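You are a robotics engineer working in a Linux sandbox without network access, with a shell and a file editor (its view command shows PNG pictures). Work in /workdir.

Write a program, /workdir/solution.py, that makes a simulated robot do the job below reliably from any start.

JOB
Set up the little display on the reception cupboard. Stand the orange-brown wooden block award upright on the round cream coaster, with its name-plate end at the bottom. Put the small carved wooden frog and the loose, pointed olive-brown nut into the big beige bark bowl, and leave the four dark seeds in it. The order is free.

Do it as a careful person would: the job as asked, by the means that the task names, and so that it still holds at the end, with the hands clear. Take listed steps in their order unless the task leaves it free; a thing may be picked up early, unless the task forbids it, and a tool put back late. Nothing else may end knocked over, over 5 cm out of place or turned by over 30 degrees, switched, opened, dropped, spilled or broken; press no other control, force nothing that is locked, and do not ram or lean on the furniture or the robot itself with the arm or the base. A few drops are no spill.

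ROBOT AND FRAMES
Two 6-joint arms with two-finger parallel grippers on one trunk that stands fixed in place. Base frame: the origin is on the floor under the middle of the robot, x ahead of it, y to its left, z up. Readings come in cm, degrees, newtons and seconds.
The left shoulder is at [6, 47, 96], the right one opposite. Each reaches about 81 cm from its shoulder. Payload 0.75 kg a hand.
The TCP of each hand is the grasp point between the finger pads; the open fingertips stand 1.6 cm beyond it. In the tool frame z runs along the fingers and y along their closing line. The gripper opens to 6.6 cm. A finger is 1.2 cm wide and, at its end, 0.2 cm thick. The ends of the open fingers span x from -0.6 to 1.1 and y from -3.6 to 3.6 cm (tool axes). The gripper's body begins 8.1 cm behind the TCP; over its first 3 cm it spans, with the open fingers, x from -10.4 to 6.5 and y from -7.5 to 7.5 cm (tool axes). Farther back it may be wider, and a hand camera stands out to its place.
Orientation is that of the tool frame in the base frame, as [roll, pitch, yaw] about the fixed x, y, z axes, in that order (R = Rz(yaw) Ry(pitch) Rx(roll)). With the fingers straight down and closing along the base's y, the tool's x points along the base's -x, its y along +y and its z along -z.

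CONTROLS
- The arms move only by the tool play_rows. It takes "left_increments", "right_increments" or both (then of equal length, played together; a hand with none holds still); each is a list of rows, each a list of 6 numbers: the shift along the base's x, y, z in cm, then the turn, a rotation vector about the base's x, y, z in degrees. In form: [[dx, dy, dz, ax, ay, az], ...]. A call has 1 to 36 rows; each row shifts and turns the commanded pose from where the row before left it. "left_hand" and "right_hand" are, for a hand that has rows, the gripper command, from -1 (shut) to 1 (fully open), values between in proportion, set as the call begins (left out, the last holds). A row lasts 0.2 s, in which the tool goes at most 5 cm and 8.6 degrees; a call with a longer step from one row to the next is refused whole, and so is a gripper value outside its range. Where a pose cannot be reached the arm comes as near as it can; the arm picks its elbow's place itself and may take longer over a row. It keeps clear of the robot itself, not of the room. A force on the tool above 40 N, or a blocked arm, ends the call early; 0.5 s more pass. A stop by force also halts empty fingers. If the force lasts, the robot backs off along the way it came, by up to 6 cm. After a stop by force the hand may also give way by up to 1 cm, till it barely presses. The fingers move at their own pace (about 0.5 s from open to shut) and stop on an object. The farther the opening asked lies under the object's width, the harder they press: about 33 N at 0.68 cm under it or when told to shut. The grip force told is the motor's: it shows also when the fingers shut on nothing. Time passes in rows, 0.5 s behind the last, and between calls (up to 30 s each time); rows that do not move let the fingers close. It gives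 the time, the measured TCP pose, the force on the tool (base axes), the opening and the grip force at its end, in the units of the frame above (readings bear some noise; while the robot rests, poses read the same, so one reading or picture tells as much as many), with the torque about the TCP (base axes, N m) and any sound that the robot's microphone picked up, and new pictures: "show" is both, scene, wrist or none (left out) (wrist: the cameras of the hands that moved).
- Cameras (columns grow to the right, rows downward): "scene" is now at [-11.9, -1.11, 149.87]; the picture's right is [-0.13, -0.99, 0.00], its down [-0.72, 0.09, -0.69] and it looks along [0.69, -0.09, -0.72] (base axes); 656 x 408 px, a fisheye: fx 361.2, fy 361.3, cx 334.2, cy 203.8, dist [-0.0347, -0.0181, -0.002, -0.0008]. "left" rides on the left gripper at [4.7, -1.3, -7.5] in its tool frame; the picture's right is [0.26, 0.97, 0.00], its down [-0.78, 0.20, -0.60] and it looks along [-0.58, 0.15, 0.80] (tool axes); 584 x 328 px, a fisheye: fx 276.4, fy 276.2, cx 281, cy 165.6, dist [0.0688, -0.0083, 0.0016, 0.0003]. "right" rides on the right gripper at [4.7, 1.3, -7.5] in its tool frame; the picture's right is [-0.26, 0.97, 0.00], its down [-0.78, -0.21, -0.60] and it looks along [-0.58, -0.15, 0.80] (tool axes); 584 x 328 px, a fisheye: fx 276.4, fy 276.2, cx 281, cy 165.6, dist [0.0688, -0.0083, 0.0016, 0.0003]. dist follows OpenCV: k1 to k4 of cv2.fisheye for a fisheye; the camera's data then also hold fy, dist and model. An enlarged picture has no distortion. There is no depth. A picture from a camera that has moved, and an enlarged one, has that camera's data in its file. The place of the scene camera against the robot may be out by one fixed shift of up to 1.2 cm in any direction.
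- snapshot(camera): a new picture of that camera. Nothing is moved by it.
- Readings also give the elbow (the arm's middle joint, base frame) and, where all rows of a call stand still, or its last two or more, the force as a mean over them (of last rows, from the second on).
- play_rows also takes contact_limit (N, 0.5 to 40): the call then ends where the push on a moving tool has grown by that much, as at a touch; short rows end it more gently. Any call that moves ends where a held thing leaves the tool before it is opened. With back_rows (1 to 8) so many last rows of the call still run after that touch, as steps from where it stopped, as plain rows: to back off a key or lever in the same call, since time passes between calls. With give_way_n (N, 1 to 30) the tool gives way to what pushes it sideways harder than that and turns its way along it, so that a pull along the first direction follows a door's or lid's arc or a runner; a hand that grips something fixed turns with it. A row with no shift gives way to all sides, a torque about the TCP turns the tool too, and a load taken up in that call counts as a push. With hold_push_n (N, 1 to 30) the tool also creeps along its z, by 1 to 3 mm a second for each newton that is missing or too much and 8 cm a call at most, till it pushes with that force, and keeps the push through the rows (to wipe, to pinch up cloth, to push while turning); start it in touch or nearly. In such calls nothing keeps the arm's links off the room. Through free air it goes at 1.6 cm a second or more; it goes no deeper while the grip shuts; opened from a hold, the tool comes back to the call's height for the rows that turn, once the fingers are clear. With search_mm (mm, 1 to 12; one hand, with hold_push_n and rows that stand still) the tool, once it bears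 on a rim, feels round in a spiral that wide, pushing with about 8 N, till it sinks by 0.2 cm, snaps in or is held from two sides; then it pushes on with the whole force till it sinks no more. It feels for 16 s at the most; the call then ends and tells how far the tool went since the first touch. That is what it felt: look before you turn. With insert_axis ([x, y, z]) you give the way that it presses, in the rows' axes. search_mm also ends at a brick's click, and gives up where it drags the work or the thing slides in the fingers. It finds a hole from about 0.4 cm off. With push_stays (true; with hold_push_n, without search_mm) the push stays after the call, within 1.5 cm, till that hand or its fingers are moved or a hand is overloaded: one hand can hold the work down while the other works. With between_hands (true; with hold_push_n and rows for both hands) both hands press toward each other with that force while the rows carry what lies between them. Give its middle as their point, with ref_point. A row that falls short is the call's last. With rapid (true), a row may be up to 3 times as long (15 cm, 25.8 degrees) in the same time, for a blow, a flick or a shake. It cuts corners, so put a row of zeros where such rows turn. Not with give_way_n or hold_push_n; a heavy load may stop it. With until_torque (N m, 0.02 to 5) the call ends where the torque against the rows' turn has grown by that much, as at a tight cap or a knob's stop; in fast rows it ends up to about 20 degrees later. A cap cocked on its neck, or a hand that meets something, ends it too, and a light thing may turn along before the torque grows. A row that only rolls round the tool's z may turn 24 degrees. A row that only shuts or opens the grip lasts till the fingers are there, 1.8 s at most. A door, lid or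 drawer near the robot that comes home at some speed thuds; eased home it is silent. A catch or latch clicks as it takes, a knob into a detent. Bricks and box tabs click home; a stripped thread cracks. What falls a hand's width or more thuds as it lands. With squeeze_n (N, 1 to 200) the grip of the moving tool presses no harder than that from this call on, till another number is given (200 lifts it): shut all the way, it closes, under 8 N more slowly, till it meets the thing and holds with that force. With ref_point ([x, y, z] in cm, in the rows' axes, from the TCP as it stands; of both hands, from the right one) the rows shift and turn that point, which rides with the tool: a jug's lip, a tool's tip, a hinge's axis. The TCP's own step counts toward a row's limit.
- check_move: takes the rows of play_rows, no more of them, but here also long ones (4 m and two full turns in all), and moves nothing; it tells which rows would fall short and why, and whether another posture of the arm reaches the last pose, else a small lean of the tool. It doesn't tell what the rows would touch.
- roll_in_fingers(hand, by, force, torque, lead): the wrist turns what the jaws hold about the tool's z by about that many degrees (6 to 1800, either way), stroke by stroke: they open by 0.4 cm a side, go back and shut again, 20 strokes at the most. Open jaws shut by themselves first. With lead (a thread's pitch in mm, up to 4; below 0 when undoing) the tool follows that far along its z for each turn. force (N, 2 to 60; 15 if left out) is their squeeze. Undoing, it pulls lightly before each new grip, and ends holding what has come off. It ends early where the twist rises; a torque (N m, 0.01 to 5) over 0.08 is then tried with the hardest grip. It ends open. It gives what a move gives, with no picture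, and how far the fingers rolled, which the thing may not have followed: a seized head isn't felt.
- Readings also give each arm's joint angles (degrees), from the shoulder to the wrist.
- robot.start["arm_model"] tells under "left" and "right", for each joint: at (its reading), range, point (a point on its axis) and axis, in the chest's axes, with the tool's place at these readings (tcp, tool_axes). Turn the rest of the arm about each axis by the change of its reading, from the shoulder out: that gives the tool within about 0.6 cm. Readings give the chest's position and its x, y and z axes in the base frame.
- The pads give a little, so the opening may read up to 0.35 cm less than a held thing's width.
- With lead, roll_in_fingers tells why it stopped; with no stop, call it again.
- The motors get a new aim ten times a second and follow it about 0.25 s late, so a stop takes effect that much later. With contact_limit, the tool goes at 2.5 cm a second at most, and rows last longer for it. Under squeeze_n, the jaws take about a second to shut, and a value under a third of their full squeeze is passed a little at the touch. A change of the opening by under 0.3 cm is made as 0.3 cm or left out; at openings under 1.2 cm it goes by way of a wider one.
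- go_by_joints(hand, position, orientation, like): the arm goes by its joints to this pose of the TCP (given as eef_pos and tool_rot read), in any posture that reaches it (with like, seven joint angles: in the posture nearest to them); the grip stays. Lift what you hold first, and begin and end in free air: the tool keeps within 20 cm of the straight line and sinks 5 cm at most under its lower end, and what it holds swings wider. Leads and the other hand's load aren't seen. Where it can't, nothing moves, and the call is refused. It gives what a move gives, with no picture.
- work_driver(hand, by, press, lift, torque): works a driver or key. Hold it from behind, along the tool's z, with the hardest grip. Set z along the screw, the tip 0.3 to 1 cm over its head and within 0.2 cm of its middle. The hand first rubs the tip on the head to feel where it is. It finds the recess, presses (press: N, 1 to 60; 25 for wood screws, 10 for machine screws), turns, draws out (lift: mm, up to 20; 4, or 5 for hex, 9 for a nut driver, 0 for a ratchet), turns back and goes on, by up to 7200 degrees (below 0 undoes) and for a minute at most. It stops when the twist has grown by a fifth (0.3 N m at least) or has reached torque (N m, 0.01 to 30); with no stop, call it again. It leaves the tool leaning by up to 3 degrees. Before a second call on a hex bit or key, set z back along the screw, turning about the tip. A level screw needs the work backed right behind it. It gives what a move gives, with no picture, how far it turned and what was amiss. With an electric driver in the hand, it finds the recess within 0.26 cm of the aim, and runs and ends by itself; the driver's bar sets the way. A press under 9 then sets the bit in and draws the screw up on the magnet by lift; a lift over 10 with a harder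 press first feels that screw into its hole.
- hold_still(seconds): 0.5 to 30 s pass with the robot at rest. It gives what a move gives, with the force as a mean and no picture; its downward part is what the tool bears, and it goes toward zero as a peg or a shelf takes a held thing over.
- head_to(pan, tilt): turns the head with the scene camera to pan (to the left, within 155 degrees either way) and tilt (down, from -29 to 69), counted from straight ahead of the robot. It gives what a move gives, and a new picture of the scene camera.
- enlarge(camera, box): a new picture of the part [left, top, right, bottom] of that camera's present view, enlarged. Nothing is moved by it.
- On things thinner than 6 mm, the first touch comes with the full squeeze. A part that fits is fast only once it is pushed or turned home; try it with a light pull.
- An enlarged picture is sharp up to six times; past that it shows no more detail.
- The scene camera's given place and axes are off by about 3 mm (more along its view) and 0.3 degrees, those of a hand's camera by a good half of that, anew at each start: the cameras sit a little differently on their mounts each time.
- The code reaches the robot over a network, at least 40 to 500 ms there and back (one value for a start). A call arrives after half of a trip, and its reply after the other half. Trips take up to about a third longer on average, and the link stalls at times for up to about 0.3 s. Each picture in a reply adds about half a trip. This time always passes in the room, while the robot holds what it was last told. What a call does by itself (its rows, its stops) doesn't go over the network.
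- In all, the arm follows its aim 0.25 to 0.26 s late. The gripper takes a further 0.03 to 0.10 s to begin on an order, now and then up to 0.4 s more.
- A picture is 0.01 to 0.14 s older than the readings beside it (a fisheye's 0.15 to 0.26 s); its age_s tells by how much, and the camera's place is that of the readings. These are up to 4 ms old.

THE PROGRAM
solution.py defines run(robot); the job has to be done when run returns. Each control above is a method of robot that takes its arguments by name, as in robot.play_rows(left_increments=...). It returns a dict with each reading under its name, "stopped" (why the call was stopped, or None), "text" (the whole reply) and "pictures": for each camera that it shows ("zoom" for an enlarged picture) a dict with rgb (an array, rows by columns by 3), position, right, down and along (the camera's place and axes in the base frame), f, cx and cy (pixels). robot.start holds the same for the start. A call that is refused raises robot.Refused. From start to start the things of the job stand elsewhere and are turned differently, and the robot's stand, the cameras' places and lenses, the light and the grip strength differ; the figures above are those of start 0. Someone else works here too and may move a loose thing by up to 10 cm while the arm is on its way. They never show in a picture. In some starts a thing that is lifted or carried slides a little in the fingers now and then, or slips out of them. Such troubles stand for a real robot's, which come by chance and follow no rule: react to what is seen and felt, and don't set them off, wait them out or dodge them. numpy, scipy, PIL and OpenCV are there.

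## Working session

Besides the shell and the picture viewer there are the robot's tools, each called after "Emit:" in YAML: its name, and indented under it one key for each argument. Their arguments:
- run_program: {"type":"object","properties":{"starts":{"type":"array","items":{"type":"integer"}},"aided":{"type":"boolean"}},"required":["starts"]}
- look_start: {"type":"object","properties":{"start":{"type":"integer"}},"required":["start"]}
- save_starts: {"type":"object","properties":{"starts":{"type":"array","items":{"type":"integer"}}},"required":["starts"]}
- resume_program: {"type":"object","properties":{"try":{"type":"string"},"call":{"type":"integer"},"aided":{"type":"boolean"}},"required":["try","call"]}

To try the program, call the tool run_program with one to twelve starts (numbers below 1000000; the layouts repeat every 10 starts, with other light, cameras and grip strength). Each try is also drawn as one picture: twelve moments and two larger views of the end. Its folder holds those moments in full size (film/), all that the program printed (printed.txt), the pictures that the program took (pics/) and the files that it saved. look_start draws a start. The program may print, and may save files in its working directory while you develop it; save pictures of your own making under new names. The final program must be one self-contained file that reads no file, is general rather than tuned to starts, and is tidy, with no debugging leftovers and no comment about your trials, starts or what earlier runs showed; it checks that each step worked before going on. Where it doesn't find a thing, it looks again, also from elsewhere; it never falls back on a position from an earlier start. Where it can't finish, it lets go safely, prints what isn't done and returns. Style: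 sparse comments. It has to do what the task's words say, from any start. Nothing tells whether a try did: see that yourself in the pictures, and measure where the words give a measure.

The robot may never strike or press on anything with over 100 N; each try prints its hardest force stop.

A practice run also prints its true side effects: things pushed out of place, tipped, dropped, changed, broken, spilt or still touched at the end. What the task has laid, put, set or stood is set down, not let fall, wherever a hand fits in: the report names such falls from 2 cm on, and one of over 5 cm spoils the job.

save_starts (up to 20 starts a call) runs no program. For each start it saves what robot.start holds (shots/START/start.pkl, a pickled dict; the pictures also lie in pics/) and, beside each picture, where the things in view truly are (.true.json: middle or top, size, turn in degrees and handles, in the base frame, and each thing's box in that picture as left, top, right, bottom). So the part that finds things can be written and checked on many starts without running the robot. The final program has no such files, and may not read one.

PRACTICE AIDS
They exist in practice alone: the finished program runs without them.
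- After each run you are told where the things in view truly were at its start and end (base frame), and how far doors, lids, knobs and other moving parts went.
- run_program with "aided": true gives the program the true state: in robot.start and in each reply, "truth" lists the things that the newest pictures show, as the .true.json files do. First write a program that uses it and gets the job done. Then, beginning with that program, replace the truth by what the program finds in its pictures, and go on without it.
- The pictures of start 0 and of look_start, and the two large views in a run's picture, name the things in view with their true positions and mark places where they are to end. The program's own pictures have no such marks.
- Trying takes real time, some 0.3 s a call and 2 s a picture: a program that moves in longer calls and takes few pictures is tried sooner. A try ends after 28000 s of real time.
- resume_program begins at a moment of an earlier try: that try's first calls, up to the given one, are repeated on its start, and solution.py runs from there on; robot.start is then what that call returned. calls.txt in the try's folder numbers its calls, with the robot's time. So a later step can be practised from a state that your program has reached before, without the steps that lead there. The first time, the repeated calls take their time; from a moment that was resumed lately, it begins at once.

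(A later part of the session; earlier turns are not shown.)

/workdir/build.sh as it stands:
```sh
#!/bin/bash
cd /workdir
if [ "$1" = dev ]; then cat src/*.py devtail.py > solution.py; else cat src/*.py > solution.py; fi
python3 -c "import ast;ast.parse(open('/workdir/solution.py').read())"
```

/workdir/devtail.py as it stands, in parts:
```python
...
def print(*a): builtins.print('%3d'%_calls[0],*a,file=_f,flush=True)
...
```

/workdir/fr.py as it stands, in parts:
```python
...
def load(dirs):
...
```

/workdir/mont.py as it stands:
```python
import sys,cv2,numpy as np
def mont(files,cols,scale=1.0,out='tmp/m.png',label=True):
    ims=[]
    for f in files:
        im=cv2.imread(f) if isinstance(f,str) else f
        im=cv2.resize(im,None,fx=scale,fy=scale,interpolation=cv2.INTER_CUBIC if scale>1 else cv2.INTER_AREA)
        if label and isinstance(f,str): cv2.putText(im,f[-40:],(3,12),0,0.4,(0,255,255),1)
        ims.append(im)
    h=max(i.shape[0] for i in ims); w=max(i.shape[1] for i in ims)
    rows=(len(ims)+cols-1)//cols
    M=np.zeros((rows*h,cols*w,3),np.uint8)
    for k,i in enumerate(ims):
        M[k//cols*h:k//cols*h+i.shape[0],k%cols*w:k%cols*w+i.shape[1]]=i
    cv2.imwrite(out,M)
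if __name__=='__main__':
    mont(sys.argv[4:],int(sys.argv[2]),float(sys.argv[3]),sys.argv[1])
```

```bash
cd /workdir && ./build.sh dev && cat devtail.py && cat show.sh brief.sh
```

```text
# ======================= dev hooks
import builtins, traceback, time, pickle
np.set_printoptions(precision=1, suppress=True, linewidth=200)
_f=open('out.txt','w'); _T={}; _n=[0]; _clock=[0]; _calls=[0]; _keep=[]; _L=[]
def print(*a): builtins.print('%3d'%_calls[0],*a,file=_f,flush=True)
class _R:
    def __init__(s,r): s.r=r; s.start=r.start; s.Refused=r.Refused; _truth(r.start)
    def __getattr__(s,n):
        def f(**k):
            _calls[0]+=1
            r=getattr(s.r,n)(**k); _truth(r); _clock[0]=r.get('clock',_clock[0])
            if n=='play_rows': _L.append((k,{a:b for a,b in r.items() if a not in('pictures','text','truth')}))
            if r.get('stopped'): print('STOP',r['clock'],r['stopped'][:90])
            for h in('left','right'):
                if h+"_increments" in k and VERBOSE>1: print('   rows',len(k[h+'_increments']),r[h+'_eef_pos'],r[h+'_contact_force'],r[h+'_gripper_width'])
            return r
        return f
VERBOSE=False
def _truth(r):
    for t in r.get('truth',[]): _T[t['name'].split()[-1]]=t
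def _save(view,things,tag,extra=()):
    im=np.ascontiguousarray(view.rgb[:,:,::-1]).copy()
    for ts,col in((things,(0,255,0)),(extra,(255,255,0))):
        if ts:
            p,t,w=edges_of(view,list(ts)); uv=view.project(p)
            for u,v in uv[(np.abs(uv)<2000).all(1)]: cv2.circle(im,(int(u+.5),int(v+.5)),1,col,-1)
    cv2.putText(im,'%d %s'%(_calls[0],tag),(3,14),0,.5,(0,255,255),1)
    cv2.imwrite('v%03d_%s.jpg'%(_calls[0],tag.replace(' ','_')),im)
_D=[]
def _dump(v,w,arm,tag):
    _D.append(dict(n=_calls[0],tag=tag,png=cv2.imencode('.png',v.rgb)[1],pos=v.pos,rot=v.rot,focal=v.focal,centre=v.centre,dist=v.dist,world={k:(t.kind,t.pos,t.rot,t.score) for k,t in w.items()},
      arm=arm and (arm.side,arm.pos,arm.rot,arm.width,arm.load and (arm.load.kind,arm.held.pos,arm.held.rot)),truth=dict(_T)))
def _d(t):
    s='%s %s y%.0f s%.2f'%(t.kind,t.pos,t.yaw,t.score)
    if t.rot[2,2]<.99: s+=' tilt%.0f'%np.degrees(np.arccos(max(t.rot[2,2],-1)))
    return s
def _wrap(cls,name,after=None,before=None):
    f=getattr(cls,name)
    def g(s,*a,**k):
        b=before(s,*a) if before else None
        r=f(s,*a,**k)
        if after: after(s,r,b,*a)
        return r
    setattr(cls,name,g)
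_reg=register
def register(*a):
    r=_reg(*a); _reg.last=r; _reg.n+=1; return r
_reg.n=0
def _look(s,v,b,arm):
    r=_reg.last
    print(' look',arm.side[0],'sc%.2f'%r.score,'n%d'%(_reg.n-b[2]),'d',arm.pos-b[0],rotvec(arm.rot@b[1].T),'cal',arm.lasting)
    _save(v,s.others(),'look',[arm.held] if arm.load else []); _dump(v,s.world,arm,'look')
_wrap(Job,'look',_look,lambda s,arm:(arm.pos,arm.rot,_reg.n+bool(arm.load)))
def _cl(s,r,b,arm,v):
    t=_T.get(arm.load.kind)
    print('  load' if r<.5 else '  SLID',arm.load.kind,'d',arm.load.pos-b.pos,rotvec(arm.load.rot@b.rot.T),'w',arm.width,'at',arm.held.pos,'sc%.2f'%_reg.last.score,*(['true',t['centre'],t['tilt']] if t else []))
    _save(v,[b.moved(arm.rot,arm.pos)],'load',[arm.held])
    if b.kind=='frog': _dump(v,s.world,arm,'load'); _D[-1]['before']=(b.kind,b.pos,b.rot)
_wrap(Job,'check_load',_cl,lambda s,arm,v:arm.load)
def _cf(s,r,b,v,name,*a):
    print('  confirm' if s.world[name] is not b and s.world[name].score>.45 else '  WEAK',_d(s.world[name]),_keep[-1],'moved',s.world[name].pos-b.pos)
    _save(v,s.others(),'look')
_wrap(Job,'confirm',_cf,lambda s,v,name,*a:s.world[name])
_tr=Job.track
def _track(s,v,name,*a,**k):
    r=_tr(s,v,name,*a,**k); _keep.append((name,r and round(float(r.score),2))); return r
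Job.track=_track
def _hv(s,r,b): s._views=r; _keep.clear()
_wrap(Job,'head_views',_hv)
def _sv(s,r,b):
    print('SURVEY t=%.0f'%_clock[0],' | '.join(_d(t) for k,t in s.world.items() if t is not b.get(k) and t.kind!='seed'),'seeds',sum(t.kind=='seed' for t in s.others()),[(k[0][0],k[1]) for k in _keep if k[1] is not None])
    for i,v in enumerate(s._views): _save(v,s.others(),'head%d'%i); _dump(v,s.world,None,'head')
_wrap(Job,'survey',_sv,lambda s:dict(s.world))
def _pk(s,p):
    g=p.grasp; print('PLAN',p.arm.side,p.name,getattr(p.goal,'side',p.goal),'c%.1f g%.1f lean%.0f tilt%.0f o%.1f'%(p.cost,g.cost,*np.degrees(np.arcsin(g.rot[2,:2])),g.opening),p.spot.pos)
_wrap(Job,'pick',None,_pk)
def _st(s,r,b,pos,rot,*a):
    if VERBOSE or norm(pos-s.pos)>.35: print('  settle',b[0]-pos,'->',s.pos-pos,'%.1f'%angle_between(rot,s.rot),'calls',_calls[0]-b[1])
_wrap(Arm,'reach',_st,lambda s,*a:(s.pos,_calls[0]))
_wrap(Arm,'lower',lambda s,r,b,m:print('  lower',s.pos-b[0],'calls',_calls[0]-b[1],'base z %.2f'%(s.held.skin[:,2].min())),lambda s,m:(s.pos,_calls[0]))
_wrap(Arm,'grip',lambda s,r,b,w:print('  shut',s.width,'hand moved',s.pos-b) if w==0 else None,lambda s,w:s.pos)
def _fo(s,r,b,pos,rot,pace):
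    e=s.pos-pos[-1]
    if norm(e)>.8 or VERBOSE: print('  follow',s.side[0],pace[0],'err',e,rotvec(s.rot@rot[-1].T),'dq',s.joints(s.pos,s.rot)-s.joints(pos[-1],rot[-1]))
_wrap(Arm,'follow',_fo,lambda s,*a:(s.joints(s.pos,s.rot),s.lead))
MODE=''
_init=Job.__init__
def _in(s,robot):
    _init(s,robot); s._rng=np.random.default_rng(int(abs(robot.start['left_contact_force'][0]*1000+robot.start['right_contact_force'][1]*77))); s._dropped=set(); _T['job']=None; del _T['job']
    if robot.start['clock']>1 and 'nut' in _T and _T['nut']['centre'][2]>72:
        t=_T['nut']; s.world['nut']=Thing('nut',t['centre'],turn(0,0,t['yaw']+90))
        s.world['award']=Thing('award',np.array(_T['award']['centre'])+[-.7,1.8,0],turn(0,0,_T['award']['yaw']))
    Arm._job=s
Job.__init__=_in
_fol=Arm.follow
def _follow(a,pos,rot,pace):
    j=Arm._job
    if MODE=='drop' and pace is CARRY and a.goal=='bowl' and a.load.kind not in j._dropped:
        r=norm((a.held.pos-j.world['bowl'].pos)[:2])
        if a.held.pos[2]>77 and r<j._rng.uniform(13,19):
            j._dropped.add(a.load.kind); print('DEV DROP',a.load.kind,a.held.pos,'r %.1f'%r)
            a.robot.play_rows(**{a.side+'_increments':[[0]*6]*2,a.side+'_hand':0.4}); a.grip(0)
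    return _fol(a,pos,rot,pace)
Arm.follow=_follow
_sh=shove
def shove(arm,t,things):
    r=_sh(arm,t,things); print('SHOVE',_d(t),'from',r[0],'to',r[1],'z',r[2][:,2]); return r
_wrap(Job,'reseat',lambda s,r,b,arm:print('RESEAT done',b,'->',arm.pos,'load',arm.load.pos,'held',arm.held.pos,_T.get('award',{}).get('centre'),_T.get('award',{}).get('tilt')),lambda s,arm:arm.pos)
_run=run
def run(robot):
    t0=time.process_time()
    try: _run(_R(robot))
    except Exception: print(traceback.format_exc())
    pickle.dump(({a:b for a,b in robot.start.items() if a!='pictures'},_L),open('moves.pkl','wb'))
    pickle.dump(_D,open('views.pkl','wb'))
    print('END clock %.0f cpu %.0f'%(_clock[0],time.process_time()-t0))
#!/bin/bash
# show.sh dir [exclude regex]
sed 's/  */ /g; s/\[ /[/g; s/\([ [-]\)0\./\1./g' $1/out.txt | grep -Ev "^ *[0-9]* (${2:-look|follow|settle|confirm|load})" | cut -c1-${3:-210}
#!/bin/bash
for d in "$@"; do echo "== $d"; ./show.sh $d 'look|follow|confirm|load|shut|SURVEY|PLAN' 150; done
```

Emit:
run_program:
  starts: [69,77,65,0,25,33]
  aided: true

```text
start 69: the program ran to its end; ended at 344 s after 202 calls; force stops 0; side effects: none; picture: runs/023_start69/film.png
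truly, at the start (base frame, cm): gum block award middle [48.7, 8.0, 76.2], turned -7.0 degrees; coaster middle [44.8, 28.9, 70.2], turned 13.0 degrees; wooden frog middle [51.5, -34.9, 72.5], turned -135.0 degrees; paperbark bowl middle [60.7, -17.3, 73.9], turned -135.0 degrees; bunya nut middle [60.8, 11.8, 71.2], turned 27.0 degrees; black bean seed middle [57.5, -14.1, 72.5], turned 75.0 degrees; black bean seed middle [57.5, -20.5, 72.5], turned -135.0 degrees; black bean seed middle [63.9, -14.2, 72.5], turned 5.0 degrees; black bean seed middle [63.9, -20.5, 72.5], turned -65.0 degrees
truly, at the end (base frame, cm): gum block award middle [44.5, 28.7, 76.7], turned -7.0 degrees; coaster middle [44.8, 28.9, 70.2], turned 13.0 degrees; wooden frog middle [61.6, -24.2, 73.7], turned 152.0 degrees; paperbark bowl middle [60.7, -17.4, 73.9], turned -135.0 degrees; bunya nut middle [60.3, -10.2, 72.4], turned -59.0 degrees
truly, parts that move: map cupboard door turns from 0 (shut) to 100 (open) degrees: 0 at the start, 0 to 0 on the way, 0 at the end; leaflet cupboard door turns from 0 (shut) to 100 (open) degrees: 0 at the start, 0 to 0 on the way, 0 at the end; screen standby key slides from 0 (shut) to 3 (open) mm: -0 at the start, -0 to -0 on the way, -0 at the end; screen next key slides from 0 (shut) to 3 (open) mm: -0 at the start, -0 to -0 on the way, -0 at the end

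start 77: the program ran to its end; ended at 306 s after 164 calls; force stops 0; side effects: none; picture: runs/023_start77/film.png
truly, at the start (base frame, cm): gum block award middle [44.2, 6.2, 76.2], turned 65.0 degrees; coaster middle [39.5, 13.9, 70.2], turned -52.0 degrees; wooden frog middle [41.6, -33.3, 72.5], turned 36.0 degrees; paperbark bowl middle [53.6, -17.3, 73.9], turned -135.0 degrees; bunya nut middle [55.6, 7.0, 71.2], turned 11.0 degrees; black bean seed middle [50.5, -20.5, 72.5], turned -135.0 degrees; black bean seed middle [50.5, -14.1, 72.5], turned 75.0 degrees; black bean seed middle [56.8, -20.5, 72.5], turned -65.0 degrees; black bean seed middle [56.8, -14.2, 72.5], turned 5.0 degrees
truly, at the end (base frame, cm): gum block award middle [39.5, 14.2, 76.7], turned 66.0 degrees; coaster middle [39.5, 13.9, 70.2], turned -52.0 degrees; wooden frog middle [47.4, -17.3, 73.7], turned 84.0 degrees; paperbark bowl middle [53.6, -17.3, 73.9], turned -135.0 degrees; bunya nut middle [53.0, -24.3, 72.4], turned 1.0 degrees
truly, parts that move: leaflet cupboard door turns from 0 (shut) to 100 (open) degrees: 0 at the start, 0 to 0 on the way, 0 at the end; screen standby key slides from 0 (shut) to 3 (open) mm: -0 at the start, -0 to -0 on the way, -0 at the end; screen next key slides from 0 (shut) to 3 (open) mm: -0 at the start, -0 to -0 on the way, -0 at the end

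start 65: the program ran to its end; ended at 297 s after 169 calls; force stops 0; side effects: none; picture: runs/023_start65/film.png
truly, at the start (base frame, cm): gum block award middle [46.3, 3.2, 76.2], turned 117.0 degrees; coaster middle [47.5, 23.5, 70.2], turned -159.0 degrees; wooden frog middle [44.0, -30.1, 72.5], turned -44.0 degrees; paperbark bowl middle [57.2, -20.9, 73.9], turned -135.0 degrees; bunya nut middle [53.6, 6.8, 71.2], turned -100.0 degrees; black bean seed middle [54.0, -17.7, 72.5], turned 75.0 degrees; black bean seed middle [54.0, -24.1, 72.5], turned -135.0 degrees; black bean seed middle [60.4, -17.7, 72.5], turned 5.0 degrees; black bean seed middle [60.4, -24.1, 72.5], turned -65.0 degrees
truly, at the end (base frame, cm): gum block award middle [47.2, 23.8, 76.7], turned 116.0 degrees; coaster middle [47.5, 23.5, 70.2], turned -159.0 degrees; wooden frog middle [58.7, -27.4, 73.7], turned -27.0 degrees; paperbark bowl middle [57.2, -20.9, 73.9], turned -135.0 degrees; bunya nut middle [56.4, -13.2, 72.4], turned 155.0 degrees
truly, parts that move: map cupboard door turns from 0 (shut) to 100 (open) degrees: 0 at the start, 0 to 0 on the way, 0 at the end; leaflet cupboard door turns from 0 (shut) to 100 (open) degrees: 0 at the start, 0 to 0 on the way, 0 at the end; screen standby key slides from 0 (shut) to 3 (open) mm: -0 at the start, -0 to -0 on the way, -0 at the end; screen next key slides from 0 (shut) to 3 (open) mm: -0 at the start, -0 to -0 on the way, -0 at the end

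start 0: the program ran to its end; ended at 451 s after 246 calls; force stops 0; side effects: none; picture: runs/023_start0/film.png
truly, at the start (base frame, cm): gum block award middle [49.7, 2.5, 76.2], turned -140.0 degrees; coaster middle [49.2, 26.3, 70.2], turned -100.0 degrees; wooden frog middle [43.9, -26.0, 72.5], turned 128.0 degrees; paperbark bowl middle [57.2, -13.8, 73.9], turned -135.0 degrees; bunya nut middle [57.2, 19.0, 71.2], turned -95.0 degrees; black bean seed middle [54.0, -10.6, 72.5], turned 75.0 degrees; black bean seed middle [54.0, -17.0, 72.5], turned -135.0 degrees; black bean seed middle [60.4, -10.6, 72.5], turned 5.0 degrees; black bean seed middle [60.4, -17.0, 72.5], turned -65.0 degrees
truly, at the end (base frame, cm): gum block award middle [49.3, 26.3, 76.7], turned -120.0 degrees; coaster middle [49.2, 26.3, 70.2], turned -100.0 degrees; wooden frog middle [50.8, -13.9, 73.7], turned 91.0 degrees; paperbark bowl middle [57.2, -13.8, 73.9], turned -135.0 degrees; bunya nut middle [57.3, -6.4, 72.4], turned 135.0 degrees
truly, parts that move: screen standby key slides from 0 (shut) to 3 (open) mm: -0 at the start, -0 to -0 on the way, -0 at the end; screen next key slides from 0 (shut) to 3 (open) mm: -0 at the start, -0 to -0 on the way, -0 at the end; map cupboard door turns from 0 (shut) to 100 (open) degrees: 0 at the start, 0 to 0 on the way, 0 at the end; leaflet cupboard door turns from 0 (shut) to 100 (open) degrees: 0 at the start, 0 to 0 on the way, 0 at the end

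start 25: the program ran to its end; ended at 286 s after 170 calls; force stops 0; side effects: none; picture: runs/023_start25/film.png
truly, at the start (base frame, cm): gum block award middle [46.3, 3.2, 76.2], turned 117.0 degrees; coaster middle [47.5, 23.5, 70.2], turned -159.0 degrees; wooden frog middle [44.0, -30.1, 72.5], turned -44.0 degrees; paperbark bowl middle [57.2, -20.9, 73.9], turned -135.0 degrees; bunya nut middle [53.6, 6.8, 71.2], turned -100.0 degrees; black bean seed middle [54.0, -17.7, 72.5], turned 75.0 degrees; black bean seed middle [54.0, -24.0, 72.5], turned -135.0 degrees; black bean seed middle [60.4, -17.7, 72.5], turned 5.0 degrees; black bean seed middle [60.4, -24.1, 72.5], turned -65.0 degrees
truly, at the end (base frame, cm): gum block award middle [47.1, 23.9, 76.7], turned 118.0 degrees; coaster middle [47.5, 23.5, 70.2], turned -159.0 degrees; wooden frog middle [58.1, -27.7, 73.7], turned -42.0 degrees; paperbark bowl middle [57.1, -20.9, 73.9], turned -135.0 degrees; bunya nut middle [57.6, -13.1, 72.4], turned -169.0 degrees
truly, parts that move: map cupboard door turns from 0 (shut) to 100 (open) degrees: 0 at the start, 0 to 0 on the way, 0 at the end; leaflet cupboard door turns from 0 (shut) to 100 (open) degrees: 0 at the start, 0 to 0 on the way, 0 at the end; screen standby key slides from 0 (shut) to 3 (open) mm: -0 at the start, -0 to -0 on the way, -0 at the end; screen next key slides from 0 (shut) to 3 (open) mm: -0 at the start, -0 to -0 on the way, -0 at the end

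start 33: the program ran to its end; ended at 305 s after 181 calls; force stops 1, the hardest at 40 N; side effects: none; picture: runs/023_start33/film.png
truly, at the start (base frame, cm): gum block award middle [42.5, -2.2, 76.2], turned 29.0 degrees; coaster middle [45.9, 26.7, 70.2], turned -127.0 degrees; wooden frog middle [41.7, -31.3, 72.5], turned -94.0 degrees; paperbark bowl middle [53.6, -17.3, 73.9], turned -135.0 degrees; bunya nut middle [48.9, 11.3, 71.2], turned -77.0 degrees; black bean seed middle [50.4, -20.5, 72.5], turned -135.0 degrees; black bean seed middle [50.5, -14.1, 72.5], turned 75.0 degrees; black bean seed middle [56.8, -20.5, 72.5], turned -65.0 degrees; black bean seed middle [56.8, -14.2, 72.5], turned 5.0 degrees; screen standby key middle [66.6, -44.4, 81.8], slid to -0.0 (shut 0.0, open 0.3)
truly, at the end (base frame, cm): gum block award middle [45.8, 26.6, 76.7], turned 28.0 degrees; coaster middle [45.9, 26.6, 70.2], turned -127.0 degrees; wooden frog middle [47.3, -17.3, 73.7], turned -178.0 degrees; paperbark bowl middle [53.5, -17.4, 73.9], turned -135.0 degrees; bunya nut middle [53.6, -23.7, 72.4], turned 179.0 degrees
truly, parts that move: screen standby key slides from 0 (shut) to 3 (open) mm: -0 at the start, -0 to -0 on the way, -0 at the end; map cupboard door turns from 0 (shut) to 100 (open) degrees: 0 at the start, 0 to 0 on the way, 0 at the end; leaflet cupboard door turns from 0 (shut) to 100 (open) degrees: 0 at the start, 0 to 0 on the way, 0 at the end; screen next key slides from 0 (shut) to 3 (open) mm: -0 at the start, -0 to -0 on the way, -0 at the end
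```

```bash
cd /workdir && ./brief.sh runs/023_*; for s in 69 0; do echo == $s; grep -E 'award|RESEAT|lower|shut' runs/023_start$s/out.txt | grep -v SURVEY | sed 's/  */ /g' | cut -c1-170 | head -40; done
```

```text
== runs/023_start0
 28 settle [-.1 -.1 .6] -> [-.2 -.2 -.3] .7 calls 3
 31 lower [.1 .2 -.7] calls 3 base z 69.85
 70 lower [.3 -.1 -.7] calls 3 base z 70.05
112 lower [.1 -. -.8] calls 3 base z 70.58
158 lower [.3 -.3 -.9] calls 4 base z 70.06
195 lower [.2 .2 -.7] calls 3 base z 71.36
238 lower [.2 .1 -.2] calls 2 base z 71.63
246 END clock 450 cpu 92
== runs/023_start25
 40 lower [.2 -.1 -.7] calls 3 base z 70.65
 78 lower [.2 -.2 -.9] calls 4 base z 69.89
120 lower [.2 .2 -.4] calls 3 base z 71.51
162 lower [.1 .2 -.9] calls 4 base z 71.12
170 END clock 286 cpu 62
== runs/023_start33
 17 settle [-.2 -.1 .8] -> [-.3 .4 -.6] 1.2 calls 2
 21 SLID award d [.9 .2 2.6] [-. 2.4 -.1] w 4.06 at [41.9 -1.9 76.2] sc0.56 true [42.1, -1.9, 76.3] 0
 23 lower [. . -.] calls 2 base z 69.84
 29 SLID award d [1. .2 2.8] [-. .5 -.2] w 4.04 at [41.6 -1.9 76.1] sc0.64 true [41.7, -1.9, 76.3] 1
 29 RESEAT done [41.8 -1.8 80.7] -> [41.7 -1.6 81.6] load [1.7 .2 5.2] held [41.6 -1.9 76.1] [41.7, -1.9, 76.3] 1
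 31 lower [.1 -.1 -.1] calls 2 base z 69.79
 37 RESEAT done [41.7 -1.6 81.6] -> [41.6 -1.5 80.7] load [1. . 2.2] held [41.3 -1.8 78.3] [41.6, -1.7, 78.3] 2
 38 STOP 62.1 stopped in row 3 (left hand): the force on the tool passed its limit at 40 N (the readings
 38 the left arm was stopped: stopped in row 3 (left hand): the force on the tool passed its limit at 40 N (the readings are from after the stop); the
 65 lower [.2 . -.9] calls 4 base z 70.51
 97 lower [.1 -.3 -.7] calls 3 base z 70.15
137 lower [.1 -. -.8] calls 3 base z 71.19
142 WEAK nut [53. -23.8 72.4] y-87 s0.70 ('nut', .26) moved [. . .]
173 lower [.1 -.1 -.7] calls 3 base z 71.37
181 END clock 304 cpu 61
== runs/023_start65
 42 lower [-. . -.8] calls 3 base z 70.63
 78 lower [.2 -.1 -1. ] calls 4 base z 69.78
118 lower [.1 .2 -.8] calls 4 base z 71.04
138 SLID frog d [.4 . .5] [-. 1.7 .1] w 2.3 at [44.8 -30. 74.8] sc0.28 true [44.2, -30.2, 74.0] 15
161 lower [.1 .1 -.8] calls 3 base z 71.33
169 END clock 297 cpu 54
== runs/023_start69
 41 lower [.2 -.1 -1. ] calls 3 base z 70.37
 82 lower [.1 -.1 -.2] calls 2 base z 70.45
121 lower [.2 . -.8] calls 3 base z 71.06
141 SLID frog d [.6 -.1 -.2] [.1 3.9 -.5] w 2.29 at [50.3 -35.4 75.1] sc0.66 true [51.5, -35.0, 72.6] 0
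145 SLID frog d [-.4 . 2.4] [.1 -.7 -. ] w 2.29 at [56.4 -34.6 79.3] sc0.65 true [57.4, -34.5, 79.3] 1
154 lower [.1 . -.7] calls 3 base z 70.19
194 lower [.1 -. -.1] calls 2 base z 72.16
202 END clock 344 cpu 80
== runs/023_start77
 35 lower [.3 -.1 -.7] calls 3 base z 70.60
 70 lower [.1 -.3 -.6] calls 3 base z 70.11
114 lower [.2 -. -.9] calls 4 base z 71.07
156 lower [.1 .1 -.8] calls 3 base z 71.21
164 END clock 305 cpu 72
== 69
 5 PLAN left award coaster c0.0 g0.0 lean-8 tilt0 o6.6 [43.7 28.3 76.8]
 10 confirm award [47.7 7.4 76.3] y174 s0.60 ('award', 0.6) moved [ 0.2 -0.1 0. ]
 12 confirm award [47.8 7.4 76.3] y173 s0.64 ('award', 0.64) moved [ 0. -0. 0.]
 16 shut 3.96 hand moved [ 0.1 -0.1 0. ]
 19 load award d [-0. 0.1 0.1] [0.4 0.5 0.3] w 3.96 at [47.8 7.8 78.1] sc0.60 true [48.8, 8.3, 78.2] 1
 21 load award d [-0. -0. 0.] [0. 0. 0.] w 3.96 at [47.6 11.8 78.4] sc0.68 true [48.5, 12.3, 78.6] 1
 23 load award d [ 0. 0. -0.] [-0. -0. -0.] w 3.96 at [47.9 16.3 78.4] sc0.75 true [48.7, 16.8, 78.6] 0
 25 load award d [ 0. 0. -0.1] [0.2 0.3 0.1] w 3.96 at [47.6 19.7 78.4] sc0.76 true [48.4, 20.3, 78.6] 0
 27 load award d [ 0. -0. 0.] [-0. 0. -0.] w 3.96 at [46.7 23.1 78.4] sc0.78 true [47.4, 23.6, 78.6] 1
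 29 load award d [-0.1 -0. 0. ] [ 0. -0.4 -0.2] w 3.96 at [46. 26.5 78.4] sc0.78 true [46.6, 27.0, 78.6] 0
 31 load award d [ 0. -0. 0.1] [-0. 0.1 -0. ] w 3.96 at [43.9 28.3 78.4] sc0.65 true [44.4, 28.8, 78.7] 1
 34 load award d [0. 0. 0.] [-0. -0. -0.] w 3.96 at [43.9 28.3 78.4] sc0.66 true [44.4, 28.8, 78.7] 1
 41 lower [ 0.2 -0.1 -1. ] calls 3 base z 70.37
 46 confirm award [43.7 28.3 76.8] y173 s0.75 ('award', 0.75) moved [-0. -0. -0.]
 63 shut 2.39 hand moved [ 0. -0.1 0.1]
 82 lower [ 0.1 -0.1 -0.2] calls 2 base z 70.45
103 shut 2.65 hand moved [-0. 0.1 0. ]
121 lower [ 0.2 0. -0.8] calls 3 base z 71.06
139 shut 2.29 hand moved [-0. 0. -0.]
154 lower [ 0.1 0. -0.7] calls 3 base z 70.19
172 shut 2.29 hand moved [ 0. 0. -0.]
194 lower [ 0.1 -0. -0.1] calls 2 base z 72.16
== 0
 5 PLAN right award left c1.0 g0.7 lean-32 tilt0 o6.6 [44.2 7.6 76.2]
 10 confirm award [49.9 1.9 76.2] y44 s0.80 ('award', 0.8) moved [ 0. 0.2 -0. ]
 12 confirm award [50. 1.7 76.2] y40 s0.78 ('award', 0.78) moved [ 0.1 -0.2 -0. ]
 16 shut 3.94 hand moved [-0. 0. 0.]
 19 load award d [ 0.3 -0. 0.1] [-0.1 -0.3 -0.1] w 3.94 at [49.9 1.3 77.9] sc0.86 true [49.8, 2.1, 78.1] 2
 21 load award d [ 0. -0. 0.] [-0.2 -0.5 -0.1] w 3.94 at [47. 3.2 77.9] sc0.88 true [46.8, 4.0, 78.1] 2
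 23 load award d [-0. -0. -0.] [-0. 0. 0.] w 3.94 at [44.4 5.2 77.8] sc0.83 true [44.2, 6.0, 78.1] 2
 24 load award d [-0.1 -0. 0.1] [-0.3 0.2 -0.2] w 3.94 at [44.5 5.3 77.8] sc0.88 true [44.2, 6.0, 78.1] 2
 31 lower [ 0.1 0.2 -0.7] calls 3 base z 69.85
 36 confirm award [44.4 5. 76.3] y60 s0.72 ('award', 0.72) moved [-0.1 -0.2 -0. ]
 51 shut 2.48 hand moved [ 0.1 0. -0. ]
 70 lower [ 0.3 -0.1 -0.7] calls 3 base z 70.05
 78 PLAN left award coaster c0.2 g0.1 lean8 tilt-0 o6.6 [49.3 25.7 76.8]
 81 confirm award [44.3 5. 76.3] y62 s0.72 ('award', 0.72) moved [-0.1 0. 0. ]
 83 confirm award [44.3 5. 76.3] y61 s0.65 ('award', 0.65) moved [ 0. -0. 0.]
 89 shut 3.94 hand moved [-0.2 -0. -0.2]
 92 load award d [-0. -0. 0.1] [0.4 0.3 0.4] w 3.94 at [44.1 5.1 78.2] sc0.84 true [44.0, 5.9, 78.3] 0
 94 load award d [ 0. -0. -0.] [ 0. -0. 0.3] w 3.94 at [44.3 9.1 78.5] sc0.83 true [44.1, 9.9, 78.5] 0
 96 load award d [ 0. 0. -0.] [-0. 0. 0.] w 3.94 at [44.7 13.1 78.4] sc0.81 true [44.6, 13.9, 78.5] 0
 98 load award d [0. 0. 0.] [ 0. 0. -0.] w 3.94 at [45.7 16.1 78.3] sc0.83 true [45.6, 16.9, 78.4] 0
100 load award d [-0. -0. -0.] [ 0.4 -0. 0.4] w 3.94 at [46.5 19.6 78.4] sc0.86 true [46.4, 20.4, 78.4] 0
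102 load award d [ 0. 0. -0.] [-0. -0. -0.] w 3.94 at [47.8 22.3 78.4] sc0.82 true [47.7, 23.1, 78.4] 0
104 load award d [ 0. -0. -0.] [-0. 0. -0.] w 3.94 at [49.3 25.9 78.3] sc0.87 true [49.2, 26.6, 78.3] 0
107 load award d [0. 0. 0.] [-0. 0. 0.] w 3.94 at [49.3 25.9 78.3] sc0.87 true [49.2, 26.6, 78.3] 0
112 lower [ 0.1 -0. -0.8] calls 3 base z 70.58
117 confirm award [49.3 25.9 76.8] y69 s0.66 ('award', 0.66) moved [ 0.1 0.2 -0. ]
130 shut 2.38 hand moved [-0. -0. -0.1]
158 lower [ 0.3 -0.3 -0.9] calls 4 base z 70.06
177 shut 2.65 hand moved [ 0.1 -0. -0. ]
195 lower [ 0.2 0.2 -0.7] calls 3 base z 71.36
214 shut 2.28 hand moved [ 0. 0. -0.]
238 lower [ 0.2 0.1 -0.2] calls 2 base z 71.63
```

```bash
cd /workdir && cat t22.py; python3 t22.py award 'runs/023_*'
```

```text
import re,glob,sys
for d in sorted(sum((glob.glob(a) for a in sys.argv[2:]),[])):
    rows=[]
    for l in open(d+'/out.txt'):
        m=re.match(r'\s*(\d+)\s+(load|SLID) '+sys.argv[1]+r' d \[(.*?)\].* at \[(.*?)\] sc([\d.]+) true \[(.*?)\] (\d+)',l)
        if m:
            dz=float(m[3].split()[2]); z=float(m[4].split()[2]); tz=float(m[6].split(',')[2])
            rows.append('%+.1f'%(z-tz)+('(%+.1f)'%dz if abs(dz)>.25 else ''))
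        elif ' shut ' in l and rows: rows.append('|')
    print(d[5:],' '.join(rows))
023_start0 -0.2 -0.2 -0.3 -0.3 | | -0.1 +0.0 -0.1 -0.1 +0.0 +0.0 +0.0 +0.0 | | |
023_start25 +0.2 +0.2 +0.1 +0.0 +0.0 +0.0 -0.1 -0.1 | | |
023_start33 -0.1(+2.6) | -0.2(+2.8) | +0.0 +0.0 -0.1 -0.1 +0.0 +0.0 +0.0 -0.1 -0.2 -0.1 | | |
023_start65 +0.1 +0.0 +0.0 -0.1 -0.1 -0.1 -0.2 -0.2 | | |
023_start69 -0.1 -0.2 -0.2 -0.2 -0.2 -0.2 -0.3 -0.3 | | | |
023_start77 -0.1 -0.1 -0.1 -0.1 -0.1 | | |
```

```bash
cd /workdir && sed 's/  */ /g' runs/023_start33/out.txt | cut -c1-230 | sed -n 1,45p; cat mv.py; sed -n 14,42p runs/023_start33/calls.txt | cut -c1-150
```

```text
 5 SURVEY t=8 cupboard [34.2 -0. 70. ] y6 s0.90 | bowl [ 53. -17.3 73.9] y-0 s0.84 | award [42. -2.2 76.2] y26 s0.76 | coaster [45.4 26.6 70.2] y0 s0.98 | frog [ 41.1 -31.2 72.5] y-93 s0.67 | nut [48.7 11.2 71.2] y12 s0.91 seeds 4
 5 PLAN left award coaster c1.3 g1.3 lean-16 tilt-6 o6.6 [45.4 26.6 76.7]
 7 follow l 3.5 err [-0.1 0.1 -1.5] [ 1.1 1.2 -0.2] dq [ 0. 1.5 0.4 -0. -0.2 0.2]
 8 look l sc0.81 n1 d [-0. -0.2 0.1] [ 1.6 -1.6 -0.8] cal [-0.7 -0. -0.1 2.3 -0. -0.3 -0.1 -0.2 0. ]
 10 look l sc0.79 n1 d [ 0.1 0. -0.1] [-0.3 0.2 -0.1] cal [-0.7 -0. -0. 2.1 -0.2 -0.2 -0.1 -0.1 0. ]
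 10 confirm award [42.2 -2.2 76.2] y28 s0.76 ('award', 0.76) moved [ 0.1 -0.1 -0. ]
 12 look l sc0.76 n1 d [-0.2 -0. -0. ] [ 0.1 -0.2 -0.2] cal [-0.8 0. 0. 2.2 -0.3 -0.3 -0.2 -0.1 -0. ]
 12 confirm award [42.2 -2.2 76.2] y29 s0.73 ('award', 0.73) moved [ 0.1 0.1 -0. ]
 17 follow l 0.3 err [-0.3 0.4 -0.6] [1.1 0.5 0.1] dq [-0.1 0. 1.1 0.2 0.1 -0.3]
 17 settle [-0.2 -0.1 0.8] -> [-0.3 0.4 -0.6] 1.2 calls 2
 18 shut 4.04 hand moved [-0. 0. 0.]
 20 follow l 0.9 err [ 0.1 -0.2 0.8] [-0.8 -0.4 -0.3] dq [-0. -0.9 0.4 -0. -0.4 0.2]
 21 SLID award d [0.9 0.2 2.6] [-0. 2.4 -0.1] w 4.06 at [41.9 -1.9 76.2] sc0.56 true [42.1, -1.9, 76.3] 0
 23 lower [ 0. 0. -0.] calls 2 base z 69.84
 26 shut 4.06 hand moved [0. 0. 0.]
 27 follow l 0.9 err [-0. 0.2 -1. ] [1. 0.6 0.2] dq [ 0.1 1.5 -1.2 -0.1 0.9 0.1]
 28 follow l 0.9 err [ 0. -0.1 0.8] [-0.3 -0.2 -0. ] dq [-0. -0.9 0.1 -0. 0.4 0.1]
 29 SLID award d [1. 0.2 2.8] [-0. 0.5 -0.2] w 4.04 at [41.6 -1.9 76.1] sc0.64 true [41.7, -1.9, 76.3] 1
 29 RESEAT done [41.8 -1.8 80.7] -> [41.7 -1.6 81.6] load [1.7 0.2 5.2] held [41.6 -1.9 76.1] [41.7, -1.9, 76.3] 1
 31 lower [ 0.1 -0.1 -0.1] calls 2 base z 69.79
 34 shut 4.06 hand moved [ 0. -0. 0.]
 35 follow l 0.9 err [-0.3 0.3 -1.2] [1.1 0.9 0.2] dq [-0. 1.3 -0.4 -0.2 0.5 -0. ]
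 37 load award d [ 0.1 0. -0. ] [-0.4 1.3 0.2] w 3.99 at [41.3 -1.8 78.3] sc0.81 true [41.6, -1.7, 78.3] 2
 37 RESEAT done [41.7 -1.6 81.6] -> [41.6 -1.5 80.7] load [1. 0. 2.2] held [41.3 -1.8 78.3] [41.6, -1.7, 78.3] 2
 38 STOP 62.1 stopped in row 3 (left hand): the force on the tool passed its limit at 40 N (the readings
 38 the left arm was stopped: stopped in row 3 (left hand): the force on the tool passed its limit at 40 N (the readings are from after the stop); the commanded pose is now the measured one
 39 follow l 1.5 err [-0.2 0.1 -1.1] [ 0.8 0.4 -0.1] dq [-0.1 1.3 -0.4 0.1 0. -0.1]
 40 load award d [0. 0. 0.1] [-0.2 -0. 0.1] w 3.99 at [39.5 1.8 77.4] sc0.76 true [39.8, 1.9, 77.4] 1
 42 load award d [-0. 0. -0.] [-0.1 -0. 0.1] w 3.99 at [39.7 5.2 78.6] sc0.79 true [40.0, 5.2, 78.7] 1
 44 load award d [ 0. -0. 0.] [-0. 0.1 -0. ] w 3.99 at [40.3 9. 78.6] sc0.81 true [40.5, 9.0, 78.7] 1
 46 load award d [-0. 0. -0.] [-0. -0. 0.] w 3.99 at [40.9 12.5 78.5] sc0.84 true [41.2, 12.5, 78.5] 1
 48 load award d [ 0. 0. -0.] [-0.1 -0.1 0. ] w 3.99 at [41.3 16.3 78.5] sc0.81 true [41.6, 16.3, 78.5] 1
 50 load award d [-0. -0. 0.] [ 0.1 -0.1 0.1] w 3.99 at [42.8 19.8 78.4] sc0.81 true [43.1, 19.7, 78.4] 1
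 52 load award d [ 0. 0. -0.] [-0.1 -0.3 0. ] w 3.99 at [44. 23.1 78.3] sc0.82 true [44.3, 23.0, 78.4] 2
 54 load award d [-0. 0. -0.] [ 0. -0. 0.] w 3.99 at [45.4 26.7 78.2] sc0.85 true [45.7, 26.6, 78.4] 2
 57 load award d [ 0. -0. -0.] [-0. 0.4 -0.1] w 3.99 at [45.4 26.6 78.3] sc0.85 true [45.7, 26.6, 78.4] 2
 57 look l sc0.00 n2 d [0. 0. 0.] [-0. 0. 0.1] cal [-0.8 0. 0. 2.2 -0.3 -0.3 -0.2 -0.1 -0. ]
 65 lower [ 0.2 0. -0.9] calls 4 base z 70.51
 70 look l sc0.80 n1 d [0. 0.1 0.1] [ 0. -0.2 -0. ] cal [-0.8 0. -0. 2.3 -0.4 -0.3 -0.2 -0.1 0. ]
 70 confirm award [45.8 26.8 76.8] y25 s0.69 ('award', 0.69) moved [0.4 0.2 0. ]
 73 SURVEY t=105 award [45.3 26.5 76.8] y28 s0.89 seeds 4 [('b', 0.86), ('a', 0.89), ('c', 0.58), ('f', 0.67), ('n', 0.92)]
 73 PLAN left nut right c0.7 g0.2 lean-16 tilt0 o5.4 [40. 2.6 71.2]
 75 follow l 3.5 err [-0.3 0.5 -1.5] [ 1.8 1.3 -0.5] dq [0. 1.6 0.1 0.1 0.4 0.6]
 76 look l sc0.73 n1 d [-0.3 -0.2 0. ] [-0.2 0. 0.3] cal [-0.8 -0. -0. 2.4 -0.4 -0.5 -0.3 -0.1 0.1]
 76 confirm nut [48.6 11.2 71.2] y13 s0.73 ('nut', 0.73) moved [-0. -0. 0.]
import pickle,sys,numpy as np
np.set_printoptions(precision=2,suppress=True,linewidth=200)
st,L=pickle.load(open(sys.argv[1]+'/moves.pkl','rb'))
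for k,r in L:
    if float(sys.argv[2])<=r['clock']<=float(sys.argv[3]):
        h='left' if 'left_increments' in k else 'right'; R=np.array(k[h+'_increments'])
        print(r['clock'],h[0],len(R),R.sum(0)[:3],k.get(h+'_hand',''),r[h+'_eef_pos'],'F',r[h+'_contact_force'],r.get(h+'_mean force',''),r[h+'_gripper_width'],(r['stopped'] or '')[:20])
14 30.0 s play_rows
15 31.2 s play_rows
16 32.5 s play_rows
17 34.1 s play_rows
18 35.3 s play_rows
19 37.1 s play_rows
20 38.9 s play_rows
21 39.0 s snapshot
22 41.0 s play_rows
23 41.9 s play_rows
24 43.1 s play_rows
25 44.9 s play_rows
26 46.2 s play_rows
27 48.0 s play_rows
28 50.0 s play_rows
29 50.1 s snapshot
30 52.1 s play_rows
31 52.9 s play_rows
32 54.2 s play_rows
33 56.2 s play_rows
34 57.4 s play_rows
35 59.3 s play_rows
36 60.7 s play_rows
37 60.8 s snapshot
38 62.1 s play_rows
39 64.4 s play_rows
40 64.5 s snapshot
41 66.6 s play_rows
42 66.7 s snapshot
```

```bash
cd /workdir && python3 mv.py runs/023_start33 26 72; python3 - <<'E'
import pickle
st,L=pickle.load(open('runs/023_start33/moves.pkl','rb'))
for k,r in L:
    if 26<r['clock']<68: print(r['clock'],r['left_finger_force'],r['left_wrist_torque'],r['left_joint angles'],r.get('sound'))
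E
cd runs/023_start33; ls | head -30; python3 ../../mont.py /workdir/tmp/m.png 3 0.8 v012_look.jpg v021_load.jpg v029_load.jpg v037_load.jpg v040_load.jpg v042_load.jpg
```

```text
27.6 l 5 [ 1.5   0.36 -0.73]  [40.65, -2.0, 83.76] F [-8.9, 13.8, 2.3]  6.6 
30.0 l 9 [ 1.54  0.25 -4.7 ]  [42.23, -1.62, 79.19] F [-16.9, 24.0, 3.6]  6.6 
31.2 l 3 [-0.32 -0.31 -0.13]  [42.29, -1.9, 79.08] F [-17.2, 28.8, 1.7]  6.6 
32.5 l 3 [ 0.45  0.2  -0.76]  [42.67, -2.1, 78.64] F [0.9, -2.1, 3.7]  6.6 
34.1 l 5 [-0.48  0.65 -0.72]  [42.12, -1.37, 77.67] F [-2.4, 3.1, 2.8]  6.6 
35.3 l 2 [0. 0. 0.] -1.0 [42.11, -1.36, 77.68] F [-5.7, 8.9, 3.5] [-3.26, 4.71, 3.14] 4.04 
37.1 l 6 [ 0.33 -0.52  4.66]  [41.97, -1.22, 79.06] F [19.3, -30.3, -10.7]  4.02 
38.9 l 3 [-0.03  0.05  0.67]  [42.03, -1.39, 80.5] F [20.4, -33.0, -1.1]  4.06 
41.0 l 6 [-0.3   0.52 -3.2 ]  [42.07, -1.4, 80.45] F [-3.8, 2.7, 11.0]  4.06 
41.9 l 1 [0.   0.   0.56]  [42.05, -1.37, 80.46] F [-5.4, 8.7, 5.4]  4.06 
43.1 l 2 [0. 0. 0.] 0.5757575757575759 [41.91, -1.29, 80.33] F [-13.2, 18.4, 1.7] [-11.04, 16.63, 2.34] 5.16 
44.9 l 6 [ 0.07 -0.5  -1.64]  [42.04, -1.57, 78.55] F [-6.7, 10.6, 3.4]  5.16 
46.2 l 2 [0. 0. 0.] -1.0 [42.06, -1.57, 78.56] F [-11.7, 16.8, 3.9] [-9.76, 14.85, 3.67] 4.06 
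48.0 l 6 [0.21 0.01 4.28]  [41.92, -1.24, 79.64] F [15.3, -25.1, -10.6]  4.0 
50.0 l 4 [-0.04  0.07  0.96]  [41.9, -1.25, 81.44] F [-1.3, 1.9, -1.1]  4.04 
52.1 l 6 [-0.27  0.48 -3.19]  [42.01, -1.37, 81.37] F [2.0, -4.9, 8.9]  4.06 
52.9 l 1 [0.   0.   0.53]  [41.98, -1.33, 81.37] F [-4.4, 4.3, 3.8]  4.05 
54.2 l 2 [0. 0. 0.] 0.5757575757575759 [41.97, -1.27, 81.36] F [-7.1, 9.9, 1.8] [-6.03, 9.02, 2.15] 5.25 
56.2 l 7 [ 0.01 -0.62 -2.67]  [42.04, -1.48, 78.42] F [-16.3, 27.3, 4.9]  5.25 
57.4 l 2 [0. 0. 0.] -1.0 [42.08, -1.53, 78.42] F [-18.3, 30.9, 3.3] [-17.92, 29.57, 3.4] 4.06 
59.3 l 6 [0.23 0.01 4.28]  [41.73, -1.12, 79.32] F [7.7, -13.2, -11.7]  3.99 
60.7 l 4 [0.04 0.08 1.2 ]  [41.77, -1.12, 80.56] F [8.5, -15.2, -11.4]  3.99 
62.1 l 8 [-0.76  3.68 -0.11]  [41.8, -0.9, 80.95] F [-19.2, 30.2, -2.2]  3.99 stopped in row 3 (le
64.4 l 8 [-1.41  3.25  0.87]  [40.0, 2.48, 79.71] F [16.4, -27.1, -9.9]  3.99 
66.6 l 6 [0.19 3.55 0.93]  [40.16, 5.86, 80.93] F [14.2, -22.5, -8.2]  3.99 
68.7 l 6 [ 0.56  3.79 -0.34]  [40.68, 9.69, 80.92] F [13.8, -19.9, -10.2]  3.99 
70.8 l 6 [ 0.55  3.59 -0.37]  [41.26, 13.1, 80.73] F [14.3, -16.4, -9.1]  3.99 
27.6 0.0 [0.35, 0.08, 0.13] [59.2, 55.9, 0.0, 43.3, -14.0, 75.2, 91.2] None
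30.0 0.1 [0.26, 0.17, 0.12] [57.6, 60.9, 0.0, 42.3, -14.0, 71.0, 90.6] None
31.2 0.0 [-0.29, -0.13, -0.11] [57.7, 61.7, 0.0, 40.9, -14.0, 71.3, 90.6] None
32.5 0.0 [0.24, 0.26, 0.07] [57.7, 62.3, 0.0, 40.7, -14.7, 70.1, 91.1] None
34.1 0.0 [-0.24, -0.24, -0.09] [57.7, 62.5, 0.0, 42.0, -14.4, 70.8, 91.0] None
35.3 21.3 [-0.32, -0.09, -0.06] [57.7, 62.5, 0.0, 42.0, -14.4, 70.9, 90.9] None
37.1 20.4 [-0.21, -0.1, -0.03] [57.7, 61.4, 0.0, 41.6, -14.0, 73.0, 90.2] None
38.9 20.9 [0.2, 0.28, 0.07] [57.7, 59.8, 0.0, 41.9, -13.9, 73.3, 89.8] None
41.0 20.9 [0.06, -0.1, -0.1] [57.9, 59.4, 0.0, 43.0, -14.6, 72.2, 90.4] None
41.9 21.2 [-0.07, -0.24, -0.11] [57.9, 59.4, 0.0, 43.0, -14.6, 72.3, 90.4] None
43.1 0.0 [-0.24, -0.25, -0.04] [57.8, 59.5, 0.0, 43.0, -14.2, 72.7, 90.1] None
44.9 0.0 [0.24, 0.24, 0.06] [57.8, 61.5, 0.0, 42.4, -14.2, 70.8, 90.5] None
46.2 21.5 [0.26, 0.27, 0.08] [57.8, 61.5, 0.0, 42.4, -14.3, 70.8, 90.5] None
48.0 19.9 [-0.3, -0.23, -0.05] [57.7, 60.7, 0.0, 41.8, -14.0, 73.3, 89.9] None
50.0 20.8 [-0.34, -0.14, -0.06] [57.8, 58.9, 0.0, 41.9, -13.9, 74.6, 89.5] None
52.1 21.0 [0.43, 0.33, 0.01] [57.8, 58.6, 0.0, 42.7, -14.2, 73.3, 89.6] None
52.9 21.1 [-0.19, -0.14, -0.17] [57.8, 58.6, 0.0, 42.7, -14.2, 73.5, 89.6] None
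54.2 0.1 [-0.31, -0.14, -0.12] [57.8, 58.6, 0.0, 42.7, -14.2, 73.7, 89.8] None
56.2 0.1 [0.18, 0.21, 0.04] [57.8, 61.6, 0.0, 42.4, -14.3, 70.9, 90.6] None
57.4 21.0 [-0.21, 0.06, -0.09] [57.8, 61.9, 0.0, 41.8, -14.4, 71.3, 90.6] None
59.3 21.5 [-0.08, -0.14, -0.04] [57.8, 61.0, 0.0, 41.9, -13.9, 73.5, 90.0] None
60.7 21.1 [-0.29, -0.26, -0.07] [57.8, 59.8, 0.0, 41.9, -13.8, 74.5, 89.7] None
62.1 20.7 [-0.23, -0.17, -0.1] [57.6, 58.5, 0.0, 43.5, -13.8, 73.7, 89.7] None
64.4 20.4 [0.27, 0.26, 0.09] [57.5, 50.6, 0.0, 61.7, -15.1, 65.2, 92.2] None
66.6 21.0 [0.2, 0.24, 0.15] [55.3, 43.4, 0.0, 73.2, -15.6, 59.9, 92.0] None
calls.txt
film
film.png
moves.pkl
out.txt
pics
printed.txt
solution.py
v005_head0.jpg
v005_head1.jpg
v008_look.jpg
v010_look.jpg
v012_look.jpg
v021_load.jpg
v029_load.jpg
v037_load.jpg
v040_load.jpg
v042_load.jpg
v044_load.jpg
v046_load.jpg
v048_load.jpg
v050_load.jpg
v052_load.jpg
v054_load.jpg
v057_load.jpg
v057_look.jpg
v070_look.jpg
v073_head0.jpg
v073_head1.jpg
v076_look.jpg
```

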